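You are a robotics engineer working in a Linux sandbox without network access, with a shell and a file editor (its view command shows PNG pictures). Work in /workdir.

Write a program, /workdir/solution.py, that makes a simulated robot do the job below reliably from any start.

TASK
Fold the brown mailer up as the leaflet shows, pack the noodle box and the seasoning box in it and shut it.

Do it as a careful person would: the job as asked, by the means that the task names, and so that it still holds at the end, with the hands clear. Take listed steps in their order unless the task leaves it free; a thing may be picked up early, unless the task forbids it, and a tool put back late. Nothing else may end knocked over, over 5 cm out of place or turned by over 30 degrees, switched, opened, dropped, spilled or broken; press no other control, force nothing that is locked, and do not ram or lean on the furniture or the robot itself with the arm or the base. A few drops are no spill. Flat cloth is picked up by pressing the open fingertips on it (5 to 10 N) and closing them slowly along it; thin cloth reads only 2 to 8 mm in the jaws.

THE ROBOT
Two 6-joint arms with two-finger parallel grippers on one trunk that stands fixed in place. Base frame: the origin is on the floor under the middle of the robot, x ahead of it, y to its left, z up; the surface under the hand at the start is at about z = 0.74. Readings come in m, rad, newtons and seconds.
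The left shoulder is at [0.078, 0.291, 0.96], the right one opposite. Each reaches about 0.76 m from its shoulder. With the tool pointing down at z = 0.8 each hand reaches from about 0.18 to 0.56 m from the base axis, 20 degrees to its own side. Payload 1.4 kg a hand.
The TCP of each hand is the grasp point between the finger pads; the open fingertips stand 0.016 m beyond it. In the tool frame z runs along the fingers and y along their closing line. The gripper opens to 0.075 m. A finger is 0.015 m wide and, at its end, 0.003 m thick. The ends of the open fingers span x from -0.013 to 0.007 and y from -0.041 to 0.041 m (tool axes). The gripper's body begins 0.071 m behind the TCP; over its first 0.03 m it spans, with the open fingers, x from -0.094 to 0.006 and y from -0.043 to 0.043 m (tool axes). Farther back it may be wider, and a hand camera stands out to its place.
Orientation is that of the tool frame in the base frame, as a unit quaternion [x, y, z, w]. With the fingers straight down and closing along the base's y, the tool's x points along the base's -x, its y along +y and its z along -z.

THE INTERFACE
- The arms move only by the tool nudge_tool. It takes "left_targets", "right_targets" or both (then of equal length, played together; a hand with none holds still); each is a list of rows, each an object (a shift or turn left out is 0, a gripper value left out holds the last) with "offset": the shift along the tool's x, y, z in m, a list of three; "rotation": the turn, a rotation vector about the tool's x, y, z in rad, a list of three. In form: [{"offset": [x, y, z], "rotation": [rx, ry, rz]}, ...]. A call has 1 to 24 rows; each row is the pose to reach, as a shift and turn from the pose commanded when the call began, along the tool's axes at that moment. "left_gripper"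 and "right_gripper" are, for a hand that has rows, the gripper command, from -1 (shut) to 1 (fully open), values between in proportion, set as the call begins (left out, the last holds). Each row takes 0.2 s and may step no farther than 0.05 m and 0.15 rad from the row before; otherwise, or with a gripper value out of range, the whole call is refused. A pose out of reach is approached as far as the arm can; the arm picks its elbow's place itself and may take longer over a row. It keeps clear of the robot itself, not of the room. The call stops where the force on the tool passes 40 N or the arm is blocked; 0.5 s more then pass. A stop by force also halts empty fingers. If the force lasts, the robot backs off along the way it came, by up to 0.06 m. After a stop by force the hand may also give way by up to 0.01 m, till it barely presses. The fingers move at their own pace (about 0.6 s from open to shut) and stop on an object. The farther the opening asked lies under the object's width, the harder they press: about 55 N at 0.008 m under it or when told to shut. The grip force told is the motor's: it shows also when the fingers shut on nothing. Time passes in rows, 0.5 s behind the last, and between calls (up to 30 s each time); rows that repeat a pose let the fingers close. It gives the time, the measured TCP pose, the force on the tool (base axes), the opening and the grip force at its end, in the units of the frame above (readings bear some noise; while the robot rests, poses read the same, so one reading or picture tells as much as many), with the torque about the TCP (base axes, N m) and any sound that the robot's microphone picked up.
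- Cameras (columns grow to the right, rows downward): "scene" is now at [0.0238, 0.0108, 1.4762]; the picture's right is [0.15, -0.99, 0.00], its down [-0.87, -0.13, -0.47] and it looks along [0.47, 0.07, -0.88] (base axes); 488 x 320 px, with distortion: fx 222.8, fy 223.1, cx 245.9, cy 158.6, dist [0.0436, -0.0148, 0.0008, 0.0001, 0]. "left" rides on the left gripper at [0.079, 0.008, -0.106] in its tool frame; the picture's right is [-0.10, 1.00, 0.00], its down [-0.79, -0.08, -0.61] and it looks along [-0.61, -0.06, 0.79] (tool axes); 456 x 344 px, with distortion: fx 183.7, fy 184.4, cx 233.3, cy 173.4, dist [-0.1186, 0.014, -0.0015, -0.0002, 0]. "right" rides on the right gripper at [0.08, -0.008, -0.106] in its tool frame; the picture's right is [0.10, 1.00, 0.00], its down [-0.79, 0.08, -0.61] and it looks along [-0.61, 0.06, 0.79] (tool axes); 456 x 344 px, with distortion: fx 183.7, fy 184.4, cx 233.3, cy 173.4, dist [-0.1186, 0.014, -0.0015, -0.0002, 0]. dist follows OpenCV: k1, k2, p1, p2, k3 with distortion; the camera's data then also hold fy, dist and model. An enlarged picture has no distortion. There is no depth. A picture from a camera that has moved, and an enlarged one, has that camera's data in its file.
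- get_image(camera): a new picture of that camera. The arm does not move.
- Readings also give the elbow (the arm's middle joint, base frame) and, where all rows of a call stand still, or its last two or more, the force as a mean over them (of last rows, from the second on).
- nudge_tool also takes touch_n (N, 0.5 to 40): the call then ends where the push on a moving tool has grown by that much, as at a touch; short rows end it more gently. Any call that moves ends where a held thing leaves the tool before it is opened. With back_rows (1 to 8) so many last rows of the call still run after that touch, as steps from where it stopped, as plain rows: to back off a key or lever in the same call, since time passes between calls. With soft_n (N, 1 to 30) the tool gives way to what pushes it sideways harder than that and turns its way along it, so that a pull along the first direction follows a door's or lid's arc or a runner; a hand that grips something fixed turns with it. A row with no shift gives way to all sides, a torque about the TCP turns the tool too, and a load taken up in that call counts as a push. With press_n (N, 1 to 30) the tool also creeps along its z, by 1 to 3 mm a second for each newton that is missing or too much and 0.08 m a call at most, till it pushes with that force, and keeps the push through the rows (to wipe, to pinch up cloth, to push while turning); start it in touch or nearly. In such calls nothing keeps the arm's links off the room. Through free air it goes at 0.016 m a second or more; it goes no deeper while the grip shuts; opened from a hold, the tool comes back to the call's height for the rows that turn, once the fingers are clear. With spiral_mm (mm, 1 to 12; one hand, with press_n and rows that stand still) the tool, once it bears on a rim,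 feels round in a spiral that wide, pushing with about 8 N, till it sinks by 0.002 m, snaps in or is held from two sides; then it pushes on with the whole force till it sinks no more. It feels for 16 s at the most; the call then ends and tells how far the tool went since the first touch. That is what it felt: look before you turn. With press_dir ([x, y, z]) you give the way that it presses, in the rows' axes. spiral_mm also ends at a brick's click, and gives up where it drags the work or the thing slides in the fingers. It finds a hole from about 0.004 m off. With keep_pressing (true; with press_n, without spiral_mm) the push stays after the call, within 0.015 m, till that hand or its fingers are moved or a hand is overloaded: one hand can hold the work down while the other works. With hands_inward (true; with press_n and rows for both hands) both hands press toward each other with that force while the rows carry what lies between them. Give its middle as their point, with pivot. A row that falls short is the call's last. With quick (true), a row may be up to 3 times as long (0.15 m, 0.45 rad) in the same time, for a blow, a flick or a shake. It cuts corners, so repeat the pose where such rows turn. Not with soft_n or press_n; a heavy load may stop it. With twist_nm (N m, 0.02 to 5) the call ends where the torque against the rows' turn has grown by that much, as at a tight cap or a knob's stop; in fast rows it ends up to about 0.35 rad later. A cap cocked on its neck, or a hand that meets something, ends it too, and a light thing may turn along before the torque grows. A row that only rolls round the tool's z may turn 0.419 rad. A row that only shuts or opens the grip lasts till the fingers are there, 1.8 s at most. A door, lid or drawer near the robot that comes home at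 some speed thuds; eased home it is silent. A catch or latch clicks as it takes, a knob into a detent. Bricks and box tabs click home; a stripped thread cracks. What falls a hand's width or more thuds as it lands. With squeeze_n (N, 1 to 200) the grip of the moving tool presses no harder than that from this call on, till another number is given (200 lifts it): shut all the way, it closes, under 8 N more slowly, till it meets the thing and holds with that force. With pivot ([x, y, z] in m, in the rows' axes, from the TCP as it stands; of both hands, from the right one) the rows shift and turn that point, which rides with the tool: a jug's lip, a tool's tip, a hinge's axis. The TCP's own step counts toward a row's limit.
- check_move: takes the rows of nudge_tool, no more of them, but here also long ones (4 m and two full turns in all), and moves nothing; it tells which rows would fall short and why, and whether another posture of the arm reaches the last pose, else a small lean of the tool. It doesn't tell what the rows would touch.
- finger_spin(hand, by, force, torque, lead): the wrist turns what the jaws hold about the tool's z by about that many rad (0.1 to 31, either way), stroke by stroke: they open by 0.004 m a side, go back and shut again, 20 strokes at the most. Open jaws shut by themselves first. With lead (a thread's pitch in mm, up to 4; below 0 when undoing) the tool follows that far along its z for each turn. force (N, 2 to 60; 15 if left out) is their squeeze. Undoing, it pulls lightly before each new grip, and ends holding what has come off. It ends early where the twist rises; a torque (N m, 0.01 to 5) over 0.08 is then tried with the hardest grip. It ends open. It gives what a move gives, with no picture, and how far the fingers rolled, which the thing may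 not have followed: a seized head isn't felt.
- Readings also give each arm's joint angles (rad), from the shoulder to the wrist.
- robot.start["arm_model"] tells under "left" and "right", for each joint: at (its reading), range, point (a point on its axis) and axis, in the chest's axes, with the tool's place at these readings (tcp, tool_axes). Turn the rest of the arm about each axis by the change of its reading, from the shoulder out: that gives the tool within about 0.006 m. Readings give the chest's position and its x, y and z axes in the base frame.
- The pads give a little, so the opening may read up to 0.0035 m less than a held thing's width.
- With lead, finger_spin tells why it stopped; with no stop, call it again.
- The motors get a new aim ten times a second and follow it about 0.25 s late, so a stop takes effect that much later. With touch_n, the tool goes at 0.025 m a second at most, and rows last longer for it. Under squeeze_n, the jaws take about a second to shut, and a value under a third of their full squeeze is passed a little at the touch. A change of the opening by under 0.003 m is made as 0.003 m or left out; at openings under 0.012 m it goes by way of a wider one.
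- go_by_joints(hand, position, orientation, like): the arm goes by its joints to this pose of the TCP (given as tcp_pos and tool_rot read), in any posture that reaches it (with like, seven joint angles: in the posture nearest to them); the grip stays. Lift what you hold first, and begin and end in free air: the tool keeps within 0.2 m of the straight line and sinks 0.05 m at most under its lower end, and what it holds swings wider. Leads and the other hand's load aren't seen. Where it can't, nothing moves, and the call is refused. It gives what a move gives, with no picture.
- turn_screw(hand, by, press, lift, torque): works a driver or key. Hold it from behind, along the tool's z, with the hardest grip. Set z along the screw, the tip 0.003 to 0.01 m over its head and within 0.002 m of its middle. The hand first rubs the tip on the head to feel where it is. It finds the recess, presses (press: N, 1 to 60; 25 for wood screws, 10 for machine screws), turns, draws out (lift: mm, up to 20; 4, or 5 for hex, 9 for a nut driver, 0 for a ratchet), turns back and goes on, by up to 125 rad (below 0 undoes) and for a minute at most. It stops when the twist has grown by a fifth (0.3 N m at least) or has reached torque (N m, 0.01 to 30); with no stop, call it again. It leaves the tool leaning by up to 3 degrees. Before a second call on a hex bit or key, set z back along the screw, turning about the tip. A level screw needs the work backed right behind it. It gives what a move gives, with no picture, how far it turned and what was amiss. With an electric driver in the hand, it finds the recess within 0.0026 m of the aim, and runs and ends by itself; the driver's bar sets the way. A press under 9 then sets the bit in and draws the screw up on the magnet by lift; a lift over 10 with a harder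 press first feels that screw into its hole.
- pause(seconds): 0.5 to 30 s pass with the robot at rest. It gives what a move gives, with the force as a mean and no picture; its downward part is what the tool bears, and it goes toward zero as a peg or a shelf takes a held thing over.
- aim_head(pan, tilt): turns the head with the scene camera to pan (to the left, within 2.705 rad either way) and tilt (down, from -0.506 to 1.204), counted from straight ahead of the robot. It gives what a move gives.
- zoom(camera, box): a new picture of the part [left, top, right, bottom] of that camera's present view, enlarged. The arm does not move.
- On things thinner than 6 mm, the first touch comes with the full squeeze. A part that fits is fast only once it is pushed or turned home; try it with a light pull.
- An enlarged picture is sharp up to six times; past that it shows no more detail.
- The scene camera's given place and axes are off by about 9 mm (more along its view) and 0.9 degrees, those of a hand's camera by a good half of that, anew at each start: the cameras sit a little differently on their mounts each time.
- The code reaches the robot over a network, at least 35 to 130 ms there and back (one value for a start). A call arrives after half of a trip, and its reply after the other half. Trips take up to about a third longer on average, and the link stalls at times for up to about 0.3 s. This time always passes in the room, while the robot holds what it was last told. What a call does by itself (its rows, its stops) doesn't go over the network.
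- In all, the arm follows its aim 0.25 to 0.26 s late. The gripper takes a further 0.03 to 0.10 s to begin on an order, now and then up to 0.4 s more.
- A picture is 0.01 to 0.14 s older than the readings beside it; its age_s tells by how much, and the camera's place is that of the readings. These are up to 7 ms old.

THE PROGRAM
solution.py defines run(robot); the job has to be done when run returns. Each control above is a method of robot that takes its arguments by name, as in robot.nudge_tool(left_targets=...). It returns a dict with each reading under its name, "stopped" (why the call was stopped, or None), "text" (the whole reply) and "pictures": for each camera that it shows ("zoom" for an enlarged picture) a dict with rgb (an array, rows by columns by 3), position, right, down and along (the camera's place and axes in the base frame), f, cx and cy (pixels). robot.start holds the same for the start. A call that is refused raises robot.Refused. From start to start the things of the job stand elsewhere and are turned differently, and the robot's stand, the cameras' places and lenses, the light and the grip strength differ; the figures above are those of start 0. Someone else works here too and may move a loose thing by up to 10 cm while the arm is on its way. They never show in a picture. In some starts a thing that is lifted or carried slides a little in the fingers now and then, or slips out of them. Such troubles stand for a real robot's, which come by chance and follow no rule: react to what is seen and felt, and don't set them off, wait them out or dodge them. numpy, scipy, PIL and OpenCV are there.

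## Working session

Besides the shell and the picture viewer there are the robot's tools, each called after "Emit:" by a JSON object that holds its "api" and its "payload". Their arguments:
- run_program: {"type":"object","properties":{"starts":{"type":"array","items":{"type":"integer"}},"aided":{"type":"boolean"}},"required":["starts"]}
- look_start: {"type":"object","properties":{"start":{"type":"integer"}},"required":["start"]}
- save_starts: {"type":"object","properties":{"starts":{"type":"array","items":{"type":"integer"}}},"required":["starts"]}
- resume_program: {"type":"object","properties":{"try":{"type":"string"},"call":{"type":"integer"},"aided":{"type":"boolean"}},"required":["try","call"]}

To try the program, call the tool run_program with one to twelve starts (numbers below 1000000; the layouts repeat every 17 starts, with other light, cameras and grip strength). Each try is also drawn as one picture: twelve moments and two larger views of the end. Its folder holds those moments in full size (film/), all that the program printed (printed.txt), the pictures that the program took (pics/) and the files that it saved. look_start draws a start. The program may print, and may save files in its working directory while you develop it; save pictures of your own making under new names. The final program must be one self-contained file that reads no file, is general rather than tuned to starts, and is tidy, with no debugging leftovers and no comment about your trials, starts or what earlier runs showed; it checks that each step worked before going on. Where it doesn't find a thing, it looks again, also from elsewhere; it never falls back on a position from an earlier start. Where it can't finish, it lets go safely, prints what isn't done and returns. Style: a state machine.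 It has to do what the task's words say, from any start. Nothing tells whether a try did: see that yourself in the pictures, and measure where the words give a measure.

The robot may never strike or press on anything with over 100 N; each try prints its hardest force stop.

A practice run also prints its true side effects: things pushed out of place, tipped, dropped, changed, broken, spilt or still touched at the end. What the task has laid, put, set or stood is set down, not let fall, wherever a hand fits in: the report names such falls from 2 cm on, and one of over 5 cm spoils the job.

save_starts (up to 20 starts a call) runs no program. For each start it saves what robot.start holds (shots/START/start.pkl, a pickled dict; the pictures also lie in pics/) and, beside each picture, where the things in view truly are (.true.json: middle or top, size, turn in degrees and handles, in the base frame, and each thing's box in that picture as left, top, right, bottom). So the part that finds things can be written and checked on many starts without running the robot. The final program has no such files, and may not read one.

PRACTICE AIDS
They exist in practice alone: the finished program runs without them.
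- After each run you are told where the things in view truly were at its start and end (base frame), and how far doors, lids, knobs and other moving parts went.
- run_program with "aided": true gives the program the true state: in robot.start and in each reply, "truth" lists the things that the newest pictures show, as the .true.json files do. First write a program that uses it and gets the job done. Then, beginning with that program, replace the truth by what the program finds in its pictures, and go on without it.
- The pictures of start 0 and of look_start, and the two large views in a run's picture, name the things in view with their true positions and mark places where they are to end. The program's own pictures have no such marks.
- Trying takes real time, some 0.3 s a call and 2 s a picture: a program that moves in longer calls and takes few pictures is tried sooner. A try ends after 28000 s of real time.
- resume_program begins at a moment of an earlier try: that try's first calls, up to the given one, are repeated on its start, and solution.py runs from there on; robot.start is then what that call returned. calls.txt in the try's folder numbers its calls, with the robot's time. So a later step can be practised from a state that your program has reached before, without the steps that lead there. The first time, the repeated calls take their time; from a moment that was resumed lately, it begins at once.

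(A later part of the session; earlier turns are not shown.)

```bash
cd /workdir && cat src/d_body.py src/e_vision.py src/f_calib.py
```

```text
# ---------------------------------------------------------------- the robot's shape

class Solid:
    """A convex body, with points on its skin."""

    def __init__(self, corners):
        self.corners = np.array(corners, float)
        hull = ConvexHull(self.corners)
        self.planes = np.unique(hull.equations.round(3), axis=0)
        self.centre = (self.corners.min(0) + self.corners.max(0)) / 2
        self.radius = np.linalg.norm(self.corners - self.centre, axis=1).max()
        shares = np.array([(i, j, 3 - i - j) for i in range(4) for j in range(4 - i)]) / 3
        skin = (shares @ self.corners[hull.simplices]).reshape(-1, 3)
        self.skin = np.unique(skin.round(1), axis=0)

    def distance(self, T, points):
        """A lower bound of the distance of points from the body at the pose T."""
        local = (points - T[:3, 3]) @ T[:3, :3]
        far = np.linalg.norm(local - self.centre, axis=1) - self.radius
        near = far < 40
        if near.any():
            far[near] = (local[near] @ self.planes[:, :3].T + self.planes[:, 3]).max(1)
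        return far.min()


def block(xs, ys, zs):
    return [(x, y, z) for x in xs for y in ys for z in zs]


def drum(a, b, radius):
    a, b = vec(*a), vec(*b)
    ring = np.linalg.svd((b - a)[None])[2][1:]
    return [end + radius * vec(cos(t), sin(t)) @ ring for end in (a, b) for t in np.arange(22.5, 360, 45)]


def finger(s):
    end, waist = block((-9, 6), (0, 3 * s), (0,)), block((-33, 6), (0, 6 * s), (-25,))
    return Solid(end + waist), Solid(waist + block((-94, 6), (0, 27 * s), (-83,)))


FINGERS = {s: finger(s) for s in (1, -1)}
HAND_PARTS = [Solid(block((-94, 6), (-46, 46), (-117, -85))),
              Solid(drum((-44, 0, -117), (-44, 0, -205), 32)),
              Solid(block((63, 97), (-22, 22), (-139, -105)) + block((0,), (-8, 8), (-125, -100)))]
WRIST_PARTS = [Solid(block((20, 85), (-32, 32), (-106, -20))), Solid(drum((0, -38, 0), (0, 38, 0), 36))]
FOREARM_PART = Solid(drum((0, 0, 45), (245, 0, 60), 44))
UPPER_PART = Solid(drum((0, 0, 0), (0, 0, 290), 52))


def hand_solids(T, width):
    fingers = [(part, T @ shift(y=s * width / 2)) for s in FINGERS for part in FINGERS[s]]
    return fingers + [(part, T) for part in HAND_PARTS]


def arm_solids(arm, q, width):
    """The arm's parts and their poses: the fingers first, the upper arm last."""
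    upper, fore, wrist, tip = (arm.base_error() @ T for T in arm.links(q + arm.errors[:6]))
    return (hand_solids(tip, width) + [(part, wrist) for part in WRIST_PARTS]
            + [(FOREARM_PART, fore), (UPPER_PART, upper)])


TRUNK = [Solid(block((-200, 155), (-420, 420), (865, 895))), Solid(drum((-20, 0, 890), (-20, 0, 1500), 60))]


def card_points(panel, spacing=9.0):
    low, high = panel.outline.min(0), panel.outline.max(0)
    inside = np.array([(x, y) for x in np.arange(low[0] + 4, high[0], spacing)
                       for y in np.arange(low[1] + 4, high[1], spacing)])
    flat = np.vstack([inside[panel.outside(inside) < 0], panel.outline, panel.points[:, :2]])
    return np.insert(flat, 2, CARD / 2, 1)


CARD_POINTS = {name: card_points(panel) for name, panel in PANELS.items()}


def mailer_points(mailer, but=()):
    frames = mailer.frames()
    return np.vstack([apply(frames[n], CARD_POINTS[n]) for n in NAMES if n not in but])


class Room:
    """What an arm has to keep clear of: the table, the leaflet, the trunk and loose points."""

    def __init__(self, points, far_limit, other_solids=()):
        self.far_limit = far_limit
        self.points = np.vstack([np.zeros((1, 3))] + list(points))
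        self.other = list(other_solids)
        self.other_skin = np.vstack([np.zeros((1, 3))] + [apply(T, solid.skin) for solid, T in self.other])

    def gap(self, solids):
        """The least distance between these solids and the room; the robot's own parts count as nearer."""
        skin = np.vstack([apply(T, solid.skin) for solid, T in solids])
        gaps = [skin[:, 2].min() - TABLE, self.far_limit - skin[:, 0].max()]
        gaps += [solid.distance(T, self.points) for solid, T in solids]
        gaps += [solid.distance(T, self.other_skin) - 5 for solid, T in solids]
        gaps += [solid.distance(T, skin) - 5 for solid, T in self.other]
        free = np.vstack([apply(T, solid.corners) for solid, T in solids if solid is not UPPER_PART])
        return min(gaps + [part.distance(np.eye(4), free) for part in TRUNK])


def plan_way(arm, start, goal, width, room, keep=18.0):
    """Joint angles to pass on a free way from start to goal, or None."""
    def gap(q):
        return room.gap(arm_solids(arm, q, width))

    def reach(a, b):
        return float(abs(b - a) @ (500, 550, 450, 280, 200, 110))

    ends = [(q, gap(q)) for q in (start, goal)]

    def free(a, b):
        t = 0.0
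        while t < 1:
            q = a + (b - a) * t
            spare = gap(q) - min([keep] + [g - 2 + 0.12 * reach(q, end) for end, g in ends])
            if spare < 0:
                return False
            t += max(15, 1.5 * spare) / max(reach(a, b), 1)
        return True

    def lifted(q, by):
        T = arm.true_pose(q)
        for share in (0.0, 0.15, 0.3):
            moved, margin = arm.solve(pose(by + share * (arm.base - T[:3, 3]) * (1, 1, 0)) @ T)
            if margin > 0.03:
                return moved
        return q

    def drawn_back(q, by):
        moved, margin = arm.solve(arm.true_pose(q) @ shift(z=-by))
        return moved if margin > 0.03 else q

    def ways():
        yield []
        for back in (0, 60):
            for height in (50, 110, 190, 270):
                first, last = drawn_back(start, back), drawn_back(goal, back)
                a, b = lifted(first, height * EZ), lifted(last, height * EZ)
                yield from ([first, a], [b, last], [first, a, b, last])
        chance = np.random.default_rng(0)
        for k in range(150):
            a, b = (lifted(q, chance.uniform((-90, -130, 0), (50, 130, 220))) for q in (start, goal))
            middle = np.clip((a + b) / 2 + chance.normal(0, 0.35, 6), JOINT_LOW + 0.05, JOINT_HIGH - 0.05)
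            yield [a, middle, b] if k % 2 and arm.solve(arm.true_pose(middle))[1] > 0.05 else [a, b]

    for way in ways():
        stops = [start] + [q for q in way if q is not start and q is not goal] + [goal]
        if all(free(a, b) for a, b in zip(stops, stops[1:])):
            return stops[1:]
    return plan_way(arm, start, goal, width, room, 5.0) if keep > 5 else None

# ---------------------------------------------------------------- pictures

def reported_pose(data):
    return pose(1000 * np.asarray(data["position"]),
                Rotation.from_matrix(np.column_stack([data[k] for k in ("right", "down", "along")])).as_matrix())


class Picture:
    """A picture, the true pose of its camera and the pixels that the robot itself covers."""

    def __init__(self, data, eye, solids=()):
        self.rgb, self.eye = np.asarray(data["rgb"]), eye
        self.focus = vec(data["f"], data.get("fy", data["f"]))
        self.centre = vec(data["cx"], data["cy"])
        self.lens = np.asarray(data.get("dist", np.zeros(5)), float)
        self.size = vec(*self.rgb.shape[1::-1])
        self.colour = np.log(cv2.GaussianBlur(self.rgb.astype(np.float32), (0, 0), 0.7) + 4)
        self.tint = self.colour[..., 0] - self.colour[..., 2]
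        self.light = self.colour.mean(2)
        grain = cv2.GaussianBlur(abs(self.light - cv2.GaussianBlur(self.light, (0, 0), 1.2)), (0, 0), 1.3)
        self.flutes = grain / (0.018 + 2 * np.median(grain))
        self.covered = np.zeros(self.tint.shape, np.uint8)
        for solid, T in solids:
            local = apply(inverse(eye) @ T, solid.skin)
            local = local[np.linalg.norm(local, axis=1) < 2.3 * local[:, 2]]
            if len(local) > 2 and solid.distance(T, eye[None, :3, 3]) > 10:
                hull = cv2.convexHull(self.project(apply(eye, local))[0].round().astype(np.int32))
                cv2.fillConvexPoly(self.covered, hull, 1)

    def project(self, points):
        """Pixels of points, and which of them lie in the picture."""
        local = apply(inverse(self.eye), np.atleast_2d(points))
        x, y = (local[:, :2] / np.maximum(local[:, 2:], 1e-3)).clip(-2.1, 2.1).T
        k1, k2, p1, p2, k3 = self.lens
        r = x * x + y * y
        g = 1 + r * (k1 + r * (k2 + r * k3))
        bent = np.column_stack([x * g + 2 * p1 * x * y + p2 * (r + 2 * x * x),
                                y * g + 2 * p2 * x * y + p1 * (r + 2 * y * y)])
        pixels = self.centre + self.focus * bent
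        return pixels, (r < 4) & (local[:, 2] > 15) & ((pixels > 3) & (pixels < self.size - 4)).all(1)

    def rays(self, pixels):
        matrix = np.array([[self.focus[0], 0, self.centre[0]], [0, self.focus[1], self.centre[1]], [0, 0, 1]])
        flat = cv2.undistortPointsIter(np.asarray(pixels, float).reshape(-1, 1, 2), matrix, self.lens, None, None,
                                       (cv2.TERM_CRITERIA_COUNT, 20, 0))[:, 0]
        return unit(np.insert(flat, 2, 1, 1)) @ self.eye[:3, :3].T

    def on_level(self, pixels, height):
        rays = self.rays(pixels)
        return self.eye[:3, 3] + rays * ((height - self.eye[2, 3]) / rays[:, 2:])

    @staticmethod
    def values(layer, pixels):
        return map_coordinates(layer, [pixels[..., 1], pixels[..., 0]], order=1, mode="nearest")


class Edges:
    """The mailer's edges that a picture should show: its rim, and cut edges as dark lines before the card."""

    def __init__(self, mailer, picture):
        frames, eye = mailer.frames(), picture.eye[:3, 3]
        owner = np.concatenate([np.full(len(p.points), i) for i, p in enumerate(PANELS.values())])
        points = np.vstack([apply(frames[n], p.points) for n, p in PANELS.items()])
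        outward = np.vstack([p.normals @ frames[n][:3, :3].T for n, p in PANELS.items()])
        faces = np.array([frames[n][:3, 2] for n in NAMES])
        pixels, shown = picture.project(points)
        shown[shown] = picture.values(picture.covered, pixels[shown]) == 0
        owner, points, outward, cut = owner[shown], points[shown], outward[shown], CUT[shown]
        face, view = faces[owner], unit(points - eye)
        across = np.cross(np.cross(face, outward), view)
        steep = np.linalg.norm(across, axis=1) > 0.25
        across = unit(across + 1e-9) * np.where((across * outward).sum(1) < 0, -1, 1)[:, None]
        in_front = cast(frames, eye, points)[1] > 1 - 5 / np.linalg.norm(points - eye, axis=1)
        self.rim = cast(frames, eye, points + 3.5 * across)[0] < 0
        keep = steep & in_front & (self.rim | (cut & ((outward * view).sum(1) < -0.5)))
        points = points + face * (self.rim * np.tanh(4 * (face * across).sum(1)))[:, None]
        self.owner, self.points, self.rim, across = owner[keep], points[keep], self.rim[keep], across[keep]
        self.pixels = picture.project(self.points)[0]
        along = picture.project(self.points + np.cross(across, view[keep]))[0] - self.pixels
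        self.normals = unit(along[:, ::-1] * (1, -1) + 1e-9)
        slopes = np.stack([picture.project(self.points + axis)[0] - self.pixels for axis in np.eye(3)], 1)
        self.slopes = (slopes * self.normals[:, None]).sum(2)
        flip = np.where((self.slopes * across).sum(1) < 0, -1, 1)[:, None]
        self.normals, self.slopes = self.normals * flip, self.slopes * flip
        self.picture, self.frames = picture, frames

    def jacobian(self, hinges):
        """How far each edge moves outward (px) with the mailer's twist and with its hinges (rad)."""
        base = self.frames["base"]
        columns = [self.slopes @ base[:3, :3], np.cross(self.points - base[:3, 3], self.slopes) @ base[:3, :3]]
        for hinge in hinges:
            panel, T = PANELS[hinge], self.frames[hinge]
            moves = np.array([hangs_on(name, hinge) for name in NAMES])[self.owner]
            lever = np.cross(self.points - apply(T, panel.pivot), self.slopes) @ (T[:3, :3] @ panel.axis)
            columns.append((lever * moves)[:, None])
        return np.hstack(columns)

    def search(self, reach):
        """The offset (px) of the picture's best edge within reach of each, and whether there is one."""
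        span = np.ceil(reach.max(initial=1))
        steps = np.arange(-span - 2.5, span + 2.6, 0.5)
        pixels = self.pixels[:, None] + self.normals[:, None] * steps[:, None]
        tint, light = (self.picture.values(layer, pixels) for layer in (self.picture.tint, self.picture.light))
        tint, light = ((v[:, :-8] + v[:, 2:-6] - v[:, 6:-2] - v[:, 8:]) / 2 for v in (tint, light))
        steps = steps[4:-4]
        flutes = self.picture.values(self.picture.flutes, pixels[:, 4:-4])
        strength = np.where(self.rim[:, None], tint * (light < 0.3) / 0.22, flutes * (abs(tint) < 0.3))
        best = (strength * (1 - 0.4 * (steps / reach[:, None]) ** 2).clip(0) * (abs(steps) <= reach[:, None])).argmax(1)
        best = best.clip(1, len(steps) - 2)
        a, b, c = (strength[np.arange(len(best)), best + k] for k in (-1, 0, 1))
        offset = steps[best] + 0.25 * ((c - a) / np.maximum(2 * b - a - c, 1e-6)).clip(-2, 2)
        return offset, (b > 1) & (np.minimum(a, c) > 0.4)


class Fit:
    """The mailer that agrees best with pictures, starting from a guess and its uncertainty.

    `spread` is that of the mailer's twist (mm, degrees), `loose` that of the hinges to be fitted.
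    """

    def __init__(self, guess, pictures, spread, loose=None):
        loose = loose or {}
        hinges = list(loose)
        sigma = np.r_[spread[:3], np.radians(spread[3:]), np.radians([loose[h] for h in hinges])]
        x = np.zeros(len(sigma))
        for share in (2.5, 1.8, 1.2, 0.8, 0.5, 0.3, 0.15, 0.0, 0.0):
            mailer = self.moved(guess, hinges, x)
            rows, offsets, scales, weights, owners, rims, found = [], [], [], [], [], [], []
            for picture in pictures:
                edges = Edges(mailer, picture)
                J = edges.jacobian(hinges)
                grain = np.maximum(1.0, 0.9 * np.linalg.norm(edges.slopes, axis=1))
                reach = np.minimum(2.5 * grain + share * np.linalg.norm(J * sigma, axis=1), 60)
                offset, seen = edges.search(reach)
                for store, value in ((rows, J / grain[:, None]), (offsets, offset / grain), (found, seen),
                                     (scales, reach / grain / 4), (weights, np.where(edges.rim, 1, 0.6)),
                                     (owners, edges.owner), (rims, edges.rim)):
                    store.append(value)
            J, offset, scale, weight, owner, rim, seen = map(
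                np.concatenate, (rows, offsets, scales, weights, owners, rims, found))
            step = np.zeros(len(x))
            for k in range(6):
                miss = (offset - J @ step) / (scale * (2 if k < 2 else 1))
                w = seen * weight / (1 + miss ** 2) / (1 + 4 * scale ** 2)
                self.information = (J.T * w) @ J
                step = np.linalg.solve(self.information + np.diag(sigma ** -2), J.T @ (w * offset) - x / sigma ** 2)
            x = x + step
        self.mailer = self.moved(guess, hinges, x)
        agrees = seen & (abs(offset - J @ step) < 1.3)
        self.count = int((agrees & rim).sum())
        self.share = self.count / max(rim.sum(), 1)
        self.score = np.where(agrees, np.where(rim, 1, 1.5), -0.5).sum()
        self.agreeing = {n: int(agrees[owner == i].sum()) for i, n in enumerate(NAMES)}
        left = np.sqrt(np.diag(np.linalg.inv(self.information + np.diag(sigma ** -2))))
        self.doubt = dict(zip(hinges, np.degrees(left[6:])))

    @staticmethod
    def moved(guess, hinges, x):
        angles = {h: guess.angles[h] + d for h, d in zip(hinges, np.degrees(x[6:]))}
        return guess.changed(angles, guess.frame @ twist(x[:6]))


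# ---------------------------------------------------------------- calibration

ARM_SPREAD = np.r_[np.radians([1.5, 1.5, 1.5, 4, 4, 4]), [8] * 3, np.radians([0.6] * 3), [5] * 3, np.radians([0.5] * 3)]
FINGER_ENDS = vec((3.6, 40, -2), (3.6, -40, -2))
HEAD_SPREAD = np.r_[[9] * 3, np.radians([0.9] * 3)]


class Sighting:
    """The flat blank as one picture shows it. `source` is an arm's joints or the head's pose."""

    def __init__(self, arm, source, picture, fit, session):
        self.arm, self.source, self.session = arm, source, session
        self.seen = inverse(fit.mailer.frame) @ picture.eye
        noise = np.linalg.inv(fit.information[:6, :6] + np.diag(np.r_[[1e-4] * 3, [1.0] * 3]))
        if arm:
            noise += np.diag(np.r_[[0.5] * 3, [0.002] * 3] ** 2)
        self.weight = np.linalg.cholesky(np.linalg.inv(noise)).T


def finger_ends(arm, pictures):
    """Directions (x/z, y/z) in which the hand's camera sees the ends of its open fingers."""
    lens = pictures[0]
    red = np.percentile([p.rgb[..., 0] for p in pictures], 60, axis=0).astype(np.float32)
    ends = []
    for pixel in lens.project(apply(lens.eye @ inverse(arm.mount), FINGER_ENDS))[0]:
        u, v = pixel.round().astype(int) - 24
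        patch = cv2.resize(red[v:v + 48, u:u + 48], None, fx=4, fy=4, interpolation=cv2.INTER_CUBIC)
        dark = patch < (np.percentile(patch, 3) + np.median(patch[:96])) / 2
        _, labels, stats, _ = cv2.connectedComponentsWithStats(dark.astype(np.uint8))
        rows, columns = np.nonzero(labels == 1 + stats[1:, cv2.CC_STAT_AREA].argmax())
        end = rows < rows.min() + 16
        ray = lens.rays(vec(u, v) + (vec(columns[end].mean(), rows[end].mean()) - 1.5) / 4)[0] @ lens.eye[:3, :3]
        ends.append(ray[:2] / ray[2])
    return np.array(ends)


def calibrate(arms, head_error, sightings, frames):
    """Fits the arms' errors, the head camera's error and the blank's places to the sightings."""
    spread = np.r_[ARM_SPREAD, ARM_SPREAD, HEAD_SPREAD]

    def misses(x):
        found = [x[:42] / spread]
        for arm, errors in zip(arms, (x[:18], x[18:36])):
            ends = apply(inverse(arm.mount @ twist(errors[12:])), FINGER_ENDS)
            if arm.ends is not None:
                found.append(np.arcsinh((ends[:, :2] / ends[:, 2:] - arm.ends).ravel() / 0.004) * 3)
        for s in sightings:
            if s.arm:
                eye = s.arm.camera_pose(s.source, x[:18] if s.arm is arms[0] else x[18:36])
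            else:
                eye = s.source @ twist(x[36:42])
            miss = s.weight @ untwist(s.seen @ inverse(eye) @ placed(*x[42 + 3 * s.session:][:3]))
            found.append(miss / (1 + miss @ miss / 100) ** 0.35)
        return np.concatenate(found)

    start = np.r_[arms[0].errors, arms[1].errors, head_error, np.ravel([(*T[:2, 3], yaw_of(T)) for T in frames])]
    x = least_squares(misses, start, x_scale=np.r_[spread, [5, 5, 1] * len(frames)], ftol=1e-4, max_nfev=25).x
    arms[0].errors, arms[1].errors = x[:18], x[18:36]
    return x[36:42], [placed(*v) for v in x[42:].reshape(-1, 3)], misses(x)[42:]
```

```bash
cd /workdir && cat src/g_survey.py src/h_work.py src/i_place.py
```

```text
# ---------------------------------------------------------------- finding things

class TopView:
    """A picture laid flat on the table's level: rows along x, columns along y."""

    PITCH = 5.0
    CORNER = vec(0, -900)

    def __init__(self, picture):
        rows, columns = np.mgrid[0:210, 0:360]
        self.x, self.y = self.CORNER[0] + self.PITCH * rows, self.CORNER[1] + self.PITCH * columns
        pixels, shown = picture.project(np.column_stack([self.x.ravel(), self.y.ravel(), np.full(rows.size, TABLE)]))
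        pixels = pixels.reshape(*rows.shape, 2)
        self.shown = shown.reshape(rows.shape) & (picture.values(picture.covered, pixels) == 0)
        colour = np.dstack([picture.values(picture.colour[..., k], pixels) for k in range(3)])
        middle = colour[self.shown & (abs(self.x - 500) < 140) & (abs(self.y) < 480)]
        tints = middle[:, 0] - middle[:, 2]
        self.table_colour = np.median(middle[abs(tints - np.percentile(tints, 30)) < 0.08], axis=0)
        self.colour = colour - self.table_colour
        self.tint = self.colour[..., 0] - self.colour[..., 2]

    def likely_places(self, mailer, eye, count=4):
        """Frames at which the outline of this mailer best matches the brown in the view."""
        brown = (((self.tint - 0.3) / 0.25).clip(-1, 1) * self.shown).astype(np.float32)
        half, found = 64, []
        padded = cv2.copyMakeBorder(brown, *[half] * 4, cv2.BORDER_CONSTANT, value=0)
        for yaw in range(0, 360, 5):
            shape = np.zeros((2 * half + 1,) * 2, np.uint8)
            centre = vec(400, 0, TABLE)
            for name, T in mailer.changed(frame=placed(400, 0, yaw)).frames().items():
                corners = apply(T, np.insert(PANELS[name].outline, 2, 0, 1))
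                cast_down = eye + (corners - eye) * ((TABLE - eye[2]) / (corners[:, 2:] - eye[2]))
                cv2.fillPoly(shape, [((cast_down - centre)[:, 1::-1] / self.PITCH + half).round().astype(np.int32)], 1)
            ring = cv2.dilate(shape, np.ones((11, 11), np.uint8)) - shape
            score = cv2.matchTemplate(padded, (shape / shape.sum() - ring / ring.sum()).astype(np.float32), cv2.TM_CCORR)
            score[(abs(self.x - 450) > 280) | (abs(self.y) > 450)] = -9
            best = np.unravel_index(score.argmax(), score.shape)
            found.append((score[best], self.x[best], self.y[best], yaw))
        places = []
        for _, x, y, yaw in sorted(found, reverse=True):
            if all(abs(wrap(yaw - other[2])) > 12 for other in places):
                places.append((x, y, yaw))
        return [placed(*p) for p in places[:count]]

    def table_bounds(self, mailer):
        """The table's near edge, its right and left ends, and the line at which the leaflet begins."""
        flat = apply(inverse(mailer.frame), np.dstack([self.x, self.y, np.full(self.x.shape, TABLE)]))
        blank = np.min([panel.outside(flat) for panel in PANELS.values()], axis=0) < 25
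        known = self.shown & ~blank
        bare = self.colour.mean(2) - 2 * abs(self.tint)

        def brink(places, where, axis):
            """The first of these rows or columns at which the table falls away."""
            profile = np.ma.median(np.ma.masked_array(bare, ~where), axis=axis)[places]
            drops = np.flatnonzero((profile[:-4] - profile[4:]).filled(0) > 0.22)
            return places[drops[0] + 2] if len(drops) else places[-1]

        middle = known & (abs(self.y) < 450)
        near = self.x[brink(np.arange(78, 32, -1), middle, 1), 0]
        band = known & (self.x > near + 30) & (self.x < near + 400)
        right, left = (self.y[0, brink(180 + s * np.arange(90, 150), band, 0)] for s in (-1, 1))
        printed = (self.tint > 0.3) & middle & (self.x > near + 380)
        printed = cv2.erode(printed.astype(np.uint8), np.ones((5, 5), np.uint8)) > 0
        return near, right, left, min(self.x[printed].min(initial=1100) - 55, near + 530)


BOX_SIZES = {"noodle box": vec(130, 54, 22), "seasoning box": vec(80, 48, 18)}


class Box:
    """One of the two boxes; its frame lies under its middle, with x along its length."""

    def __init__(self, name, frame):
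        self.name, self.frame = name, frame

    @property
    def size(self):
        return BOX_SIZES[self.name]

    def points(self, counts=(9, 5, 2)):
        spans = [np.linspace(*ends, n) for ends, n in zip(((-0.5, 0.5), (-0.5, 0.5), (0, 1)), counts)]
        return apply(self.frame, np.array(block(*spans)) * self.size)


def find_box(name, picture, white, level=TABLE, near=None):
    """The box as it lies on this level, known by its colour, or None. `white` is the table's colour."""
    red, green, blue = np.moveaxis(picture.colour - white, 2, 0)
    if name == "noodle box":
        mask = (blue - red > 0.45) & (blue - green > 0.15)
    else:
        mask = (green - red > 0.25) & (green - blue > 0.1)
    size = BOX_SIZES[name]
    contours = cv2.findContours(cv2.morphologyEx(mask.astype(np.uint8), cv2.MORPH_CLOSE, np.ones((3, 3), np.uint8)),
                                cv2.RETR_EXTERNAL, cv2.CHAIN_APPROX_NONE)[0]
    pixels = [c[:, 0].astype(float) for c in contours if len(c) >= 8]
    spots = [picture.on_level(p, level + size[2] / 2)[:, :2] for p in pixels]
    directions = np.array([(cos(a), sin(a)) for a in range(0, 360, 10)])
    best = 4.5, None
    for spot in spots:
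        middle = (spot.min(0) + spot.max(0)) / 2
        if not (100 < middle[0] < 850 and abs(middle[1]) < 800) or (near is not None and np.linalg.norm(middle - near[:2]) > 160):
            continue
        parts = [i for i, other in enumerate(spots) if np.linalg.norm(other - middle, axis=1).max() < 0.75 * size[0]]
        if not parts:
            continue
        (x, y), sides, yaw = cv2.minAreaRect(np.vstack([spots[i] for i in parts]).astype(np.float32))
        extent = (np.vstack([pixels[i] for i in parts]) @ directions.T).max(0) + 1.1
        scale = np.linalg.norm(picture.eye[:3, 3] - (x, y, level)) / picture.focus[0]

        def misses(v):
            corners = Box(name, shift(z=level - TABLE) @ placed(*v)).points((2, 2, 2))
            return scale * ((picture.project(corners)[0] @ directions.T).max(0) - extent)

        fit = least_squares(misses, (x, y, yaw + 90 * (sides[0] < sides[1])), loss="soft_l1", f_scale=2)
        miss = np.median(abs(fit.fun)) / max(1.0, 0.5 * scale)
        if miss < best[0]:
            best = miss, Box(name, shift(z=level - TABLE) @ placed(*fit.x))
    return best[1]


# ---------------------------------------------------------------- looking and getting about

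VIEW_TURNS = [(-15, 0, 0), (10, 30, 70), (-45, -35, -60), (-40, 35, -75), (8, -30, -80), (-45, -30, 85),
              (-55, 20, 30), (5, -40, 25), (-10, 42, -20)]
LYING = vec(4, 4, 0.2, 0.05, 0.05, 2)


class Worker(Rig):
    """The robot with what it knows of the table, the mailer and the boxes."""

    def __init__(self, robot):
        super().__init__(robot)
        for arm in self.arms:
            arm.mount = inverse(arm.forward(arm.joints)) @ reported_pose(robot.start["pictures"][arm.name])
        self.head_error = np.zeros(6)
        self.head = None
        self.mailer = None
        self.boxes = {}
        self.near_edge, self.right_end, self.left_end, self.far_limit = 330.0, -500.0, 500.0, 640.0
        self.white = None
        self.sightings, self.places = [], []

    def solids(self):
        return [s for arm in self.arms for s in arm_solids(arm, arm.joints, arm.width)]

    def room(self, arm, but=()):
        other = self.other(arm)
        points = [mailer_points(self.mailer, but)] if self.mailer else []
        points += [box.points() for name, box in self.boxes.items() if name not in but]
        return Room(points, self.far_limit, arm_solids(other, other.joints, other.width))

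    def travel(self, arm, goal, width=None, rest=0, keep=18.0):
        """Takes a hand through free air to a pose, or to joint angles."""
        if goal.ndim == 2:
            goal, margin = arm.solve(goal)
            if margin < 0:
                raise Trouble("a pose lies out of the %s arm's reach" % arm.name)
        widest = arm.width if width is None else max(width, arm.width)
        way = plan_way(arm, arm.aimed, goal, widest, self.room(arm), keep)
        if way is None:
            raise Trouble("the %s arm finds no free way" % arm.name)
        self.sweep({arm: way}, None if width is None else {arm: width}, rest)

    def park(self, *arms):
        for arm in arms or self.arms:
            goal = vec(-1.2, 0.2, 1.55, 1.25, np.pi / 2, 0)
            if abs(arm.aimed - goal).max() > 0.05:
                self.travel(arm, goal)

    def scene(self, points=None, border=12):
        """A picture from the head, enlarged to these points if there are any."""
        if points is None or self.head is None:
            data = self.robot.get_image(camera="scene")["pictures"]["scene"]
            self.head = {**data, "rgb": data["rgb"] * 0}
        if points is not None:
            whole = Picture(self.head, reported_pose(self.head) @ twist(self.head_error))
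            pixels = whole.project(points)[0]
            low, high = pixels.min(0) - border, pixels.max(0) + border
            half = np.minimum(max(((high - low) / whole.size).max(), 1 / 6), 1) * whole.size / 2
            middle = np.clip((low + high) / 2, half, whole.size - half)
            box = [int(round(v)) for v in np.r_[middle - half, middle + half]]
            data = self.robot.zoom(camera="scene", box=box)["pictures"]["zoom"]
        picture = Picture(data, reported_pose(data) @ twist(self.head_error), self.solids())
        picture.reported = reported_pose(data)
        return picture

    def hand_picture(self, arm):
        data = self.robot.get_image(camera=arm.name)["pictures"][arm.name]
        return Picture(data, arm.camera_pose(arm.joints), self.solids())

    def search_mailer(self, shape):
        """Finds the mailer, folded like `shape`, anywhere on the table."""
        picture = self.scene()
        fits = [Fit(shape.changed(frame=T), [picture], vec(10, 10, 0.2, 0.05, 0.05, 4))
                for T in TopView(picture).likely_places(shape, picture.eye[:3, 3])]
        best = max(fits, key=lambda fit: fit.score)
        if best.share < 0.45:
            raise Trouble("the mailer is not to be seen")
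        self.mailer = best.mailer

    def survey(self):
        view = TopView(self.scene())
        self.white = view.table_colour
        self.near_edge, self.right_end, self.left_end, self.far_limit = view.table_bounds(self.mailer)

    def look_at_mailer(self, *guesses, arms=(), spread=LYING):
        """Fits the mailer's place and creases anew, also from these guesses of the creases last worked on."""
        for attempt in range(2):
            known = self.mailer
            shapes = [known] + [known.changed(guess) for guess in guesses]
            pictures = [self.scene(np.vstack([shape.corners() for shape in shapes]))]
            pictures += [self.hand_picture(arm) for arm in arms]
            loose = {h: 3.0 for h in HINGES if any(abs(a) > 5 and hangs_on(h, n) for n, a in known.angles.items())}
            loose.update({h: 9.0 for guess in guesses for h in guess})
            keep_look(self, pictures, guesses, spread)
            fit = max((Fit(shape, pictures, spread, loose) for shape in shapes), key=lambda f: f.score)
            if fit.share < 0.6:
                fit = max(fit, Fit(fit.mailer, pictures, spread * 4, loose), key=lambda f: f.score)
            if fit.share > 0.5 and fit.count > 40:
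                T = fit.mailer.frame
                self.mailer = fit.mailer.changed(frame=placed(*T[:2, 3], yaw_of(T)))
                seen_log(self, fit, loose)
                return fit
            seen_log(self, fit, loose)
            if not attempt:
                self.search_mailer(known)
        raise Trouble("the mailer does not look as it should")

    def look_at_box(self, name):
        """Finds a box on the table: where it was last seen, else anywhere."""
        last = self.boxes[name].frame[:3, 3] if name in self.boxes else None
        spots = [(x, y, TABLE) for y in (480, -480, 0) for x in (self.near_edge + 230,)]
        if name == "seasoning box":
            spots = spots[1:] + spots[:1]
        for spot, half in [(last, 110)] * (last is not None) + [(spot, 270) for spot in spots]:
            box = find_box(name, self.scene(spot + half * vec((-1, -1, 0), (-1, 1, 0), (1, -1, 0), (1, 1, 0))), self.white)
            if box and half > 110:
                box = find_box(name, self.scene(box.points()), self.white) or box
            if box:
                self.boxes[name] = box
                return box
        raise Trouble("the %s is not to be seen" % name)

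    def view_pose(self, arm, turns, chance):
        """Joint angles at which the hand is turned about so and its camera shows much of the blank."""
        room, best = self.room(arm), (70, None)
        eye = Picture(self.robot.start["pictures"][arm.name], np.eye(4))
        outline = np.vstack([PANELS[n].outline for n in NAMES])
        outline = apply(self.mailer.frame, np.insert(outline, 2, 0, 1))
        for k in range(60):
            at = apply(self.mailer.frame, (*chance.uniform((-130, -70), (130, 180)), chance.uniform(60, 140)))
            pitch, lean, roll = np.radians(turns) * (1 - k / 150)
            azimuth = np.arctan2(*(at - arm.base)[1::-1])
            R = about_z(azimuth) @ about_y(pitch) @ about_x(arm.side * lean) @ about_z(arm.side * roll) @ FINGERS_DOWN
            q, margin = arm.solve(pose(at, R))
            if margin > 0.1:
                eye.eye = arm.camera_pose(q)
                pixels, shown = eye.project(outline)
                count = 100 * (shown & (pixels[:, 1] < 150 + 0.5 * abs(pixels[:, 0] - eye.centre[0]))).mean()
                count = 70 + count - 0.3 * k
                if count > best[0] and room.gap(arm_solids(arm, q, FULL_WIDTH)) > 35:
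                    best = count, q
        return best[1]

    def learn_errors(self, views):
        """Looks at the flat blank with all cameras and fits the robot's hidden errors to it."""
        session, chance = len(self.places), np.random.default_rng(len(self.places))
        picture = self.scene(self.mailer.corners())
        fit = Fit(self.mailer, [picture], vec(8, 8, 8, 1, 1, 2))
        self.sightings.append(Sighting(None, picture.reported, picture, fit, session))
        self.places.append(self.mailer.frame)
        for arm in self.arms:
            known = sum(s.arm is arm for s in self.sightings) >= 3
            goals = [q for q in (self.view_pose(arm, t, chance) for t in VIEW_TURNS[:views]) if q is not None]
            pictures = []
            while goals:
                goal = goals.pop(int(np.argmin([abs(q - arm.aimed).max() for q in goals])))
                self.travel(arm, goal, FULL_WIDTH, rest=2, keep=30)
                picture = self.hand_picture(arm)
                fit = Fit(self.mailer, [picture], vec(5, 5, 5, 1, 1, 1) * (1 if known else 4))
                pictures.append(picture)
                if fit.count > 60 and fit.share > 0.55:
                    self.sightings.append(Sighting(arm, arm.joints, picture, fit, session))
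            if len(pictures) >= 3:
                arm.ends = finger_ends(arm, pictures)
            self.park(arm)
        self.head_error, self.places, misses = calibrate(self.arms, self.head_error, self.sightings, self.places)
        self.mailer = Mailer(self.places[-1])
        return misses


# ---------------------------------------------------------------- moving things about

BLANK_MIDDLE = vec(0, 60, 0)


def line(A, B, step=15.0, swing=5.0, about=(0, 0, 0)):
    """Poses from A to B, on which the point `about` goes straight."""
    P = pose(about)
    n = max(1, int(np.ceil((vec(*apart(A @ P, B @ P)) / (step, swing)).max())))
    return [between(A @ P, B @ P, k / n) @ inverse(P) for k in range(n + 1)]


class Mover(Worker):

    def work_place(self):
        """Where the blank's walls are raised: before the robot, with the lid to the nearer side."""
        return placed(min(400, self.far_limit - 225), 0, 0 if self.mailer.frame[0, 0] > 0 else 180)

    def blank_way(self, overshoot=1.0):
        """The blank's frames on its way to the work place: first along, then round."""
        now, middle = self.mailer.frame, pose(BLANK_MIDDLE)
        goal = between(now @ middle, self.work_place() @ middle, overshoot) @ inverse(middle)
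        arrived = pose(apply(goal, BLANK_MIDDLE) - apply(now, BLANK_MIDDLE)) @ now
        if apart(now, goal)[1] < 15:
            return line(now, goal, about=BLANK_MIDDLE)
        return line(now, arrived)[:-1] + line(arrived, goal, about=BLANK_MIDDLE)

    def drag(self, ways, depth=6.0):
        """Presses shut fingertips on what lies under their first poses and draws it through the others."""
        for arm, way in ways.items():
            self.travel(arm, shift(z=30) @ way[0], 0)
        self.move({arm: [shift(z=z) @ way[0] for z in (14, 6, 1, -3, -depth)] for arm, way in ways.items()})
        leads = {arm: pose(9 * unit(way[-1][:3, 3] - way[-2][:3, 3] + 1e-6) - depth * EZ) for arm, way in ways.items()}
        self.move({arm: [shift(z=-depth) @ T for T in way[1:]] + [leads[arm] @ way[-1]] for arm, way in ways.items()},
                  step=18, rest=2)
        self.move({arm: [shift(z=5) @ arm.pose, shift(z=45) @ arm.pose] for arm in ways})

    def track(self, arm, spot, way, both):
        """The poses of a fingertip that stays on this spot of the blank, as far along its way as it can."""
        poses = []
        for frame in way:
            at = apply(frame, (*spot, CARD))
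            T = hand(at, -EZ, arm.base - at)
            if at[0] < max(self.near_edge + 35, 265) or (both and arm.side * at[1] < 70) or arm.margin([T, shift(z=45) @ T]) < 0.08:
                break
            poses.append(T)
        return poses

    def stroke(self, way):
        """Tracks for one hand that draws the blank along, or for two that also turn it."""
        spots = [p for p in np.array(block(range(-210, 211, 15), range(-105, 280, 15), (0,)))[:, :2]
                 if all(min(panel.outside(p + d) for panel in PANELS.values()) < 0
                        for d in 17 * vec((1, 1), (1, -1), (-1, 1), (-1, -1)))]
        off = [np.linalg.norm(spot - BLANK_MIDDLE[:2]) for spot in spots]
        along = apply(way[-1], BLANK_MIDDLE) - apply(way[0], BLANK_MIDDLE)
        if np.linalg.norm(along) > 90:
            way = line(way[0], pose(along) @ way[0])
            tracks = [(self.track(arm, spot, way, False), r, arm) for arm in self.arms
                      for spot, r in zip(spots, off) if r < 130]
            poses, _, arm = max(tracks, key=lambda t: len(t[0]) - t[1] / 15)
            ways = {arm: poses}
        else:
            ways = {arm: max(((self.track(arm, spot, way, True), r) for spot, r in zip(spots, off) if r > 100),
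                             key=lambda t: len(t[0]) + min(t[1], 170) / 100)[0] for arm in self.arms}
        count = min(len(poses) for poses in ways.values())
        if count < 2:
            raise Trouble("no hand can slide the blank")
        return {arm: poses[:count] for arm, poses in ways.items()}, way[count - 1]

    def slide_blank(self):
        for _ in range(9):
            far, turned = apart(self.mailer.frame, self.work_place())
            if far < 15 and turned < 4:
                return
            ways, reached = self.stroke(self.blank_way(1.25))
            self.drag(ways)
            self.mailer = Mailer(between(self.mailer.frame, reached, 0.75))
            self.park()
            self.look_at_mailer(spread=LYING * 3)
            log("stroke", [a.name for a in ways], reached[:2, 3], yaw_of(reached), self.mailer.frame[:2, 3], yaw_of(self.mailer.frame))
        raise Trouble("the blank does not come to the work place")

    def grasps(self, frame):
        """Ways to take a box by its long sides, in its own frame; the upright ones first."""
        return [turn(EY, lean, (0, 0, 5)) @ turn(EX, tilt, (0, 0, 5)) @ hand(vec(0, 0, 5), -EZ, s * EX)
                for lean in (0, 15, -15, 30, -30, 45, -45) for tilt in (0,) for s in (1, -1)]

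    def can_reach(self, arm, poses, width, room, gap=3.0):
        solved = [arm.solve(T) for T in poses]
        return (min(m for _, m in solved) > 0.05
                and all(room.gap(arm_solids(arm, q, width)) > gap for q, _ in solved))

    def draw_nearer(self, arm, box):
        """Draws a box that lies too far off toward the arm, with a fingertip on its top."""
        top = apply(box.frame, box.size[2] * EZ)
        inward = unit((arm.base - top) * (1, 1, 0))
        for lean in range(20, 70, 5):
            T = hand(top + 5 * sin(lean) * EZ, -cos(lean) * EZ - sin(lean) * inward, inward)
            if arm.margin([T, shift(z=30) @ T]) > 0.08:
                return self.drag({arm: line(T, pose(110 * inward) @ T)}, depth=8)
        raise Trouble("the %s lies out of reach" % box.name)

    def take_box(self, arm, name, grasp):
        """Grips the box where it now lies; tells whether it is in the fingers."""
        box = self.boxes[name]
        T = box.frame @ grasp
        self.travel(arm, shift(z=45) @ T, FULL_WIDTH, rest=1)
        seen = find_box(name, self.hand_picture(arm), self.white, near=box.frame[:3, 3])
        turned = seen and wrap(2 * (yaw_of(seen.frame) - yaw_of(box.frame))) / 2
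        log("box by hand", seen and seen.frame[:2, 3] - box.frame[:2, 3], turned)
        if seen is None or np.linalg.norm(seen.frame[:2, 3] - box.frame[:2, 3]) > 25 or abs(turned) > 10:
            return False
        box.frame = placed(*seen.frame[:2, 3], yaw_of(box.frame) + turned)
        T = box.frame @ grasp
        self.move({arm: [shift(z=35) @ T]})
        self.move({arm: [T]}, step=12, rest=1)
        self.grip({arm: 0}, squeeze_n=25)
        if abs(arm.width - box.size[1]) > 6:
            self.grip({arm: FULL_WIDTH})
            self.move({arm: [shift(z=45) @ T]})
            return False
        return True

    def clear_box(self, name, taken):
        """Sets a box aside unless it lies clear of the points in `taken` and in reach."""
        for _ in range(5):
            box = self.look_at_box(name)
            arm = self.left if box.frame[1, 3] > 0 else self.right
            room = self.room(arm, but=[name])

            def spare(frame):
                return np.linalg.norm(Box(name, frame).points((5, 3, 1))[:, None, :2] - taken[:, :2], axis=2).min()

            grasps = [g for g in self.grasps(box.frame) if self.can_reach(
                arm, [box.frame @ g, shift(z=45) @ box.frame @ g], FULL_WIDTH, room, gap=-3)]
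            if grasps and spare(box.frame) > 40:
                return
            if not grasps:
                self.draw_nearer(arm, box)
                self.park(arm)
                continue
            homes = [placed(x, arm.side * y, yaw) for y in range(450, 640, 20)
                     for x in self.near_edge + vec(85, 130, 180, 230) for yaw in range(0, 360, 30)
                     if self.right_end + 55 < arm.side * y < self.left_end - 55 and x > 300]
            homes.sort(key=lambda H: sum(apart(H, box.frame)) + 100 * abs(H[1, 0]))
            plans = ((g, H) for H in homes if spare(H) > 55 for g in grasps[:2]
                     if Box(name, H).points()[:, 1].min() > self.right_end + 15
                     and self.can_reach(arm, [shift(z=12) @ T @ g for T in line(box.frame, H, 50, 20)], 60, room))
            grasp, home = next(plans, (None, None))
            if grasp is None:
                raise Trouble("there is no room to set the %s aside" % name)
            if self.take_box(arm, name, grasp):
                self.move({arm: [shift(z=12) @ box.frame @ grasp, shift(z=12) @ home @ grasp]}, step=20)
                self.move({arm: [shift(z=-1) @ home @ grasp]}, step=6, rest=1)
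                self.grip({arm: FULL_WIDTH})
                self.move({arm: [shift(z=45) @ home @ grasp]})
                self.boxes[name] = Box(name, home)
            self.park(arm)
        raise Trouble("the %s does not get out of the way" % name)

    def make_room(self):
        taken = [mailer_points(Mailer(frame))[::12] for frame in self.blank_way()[::2]]
        taken = np.vstack(taken + [block(np.linspace(200, 640, 16), np.linspace(-370, 370, 25), (TABLE,))])
        for name in BOX_SIZES:
            self.clear_box(name, taken)
```

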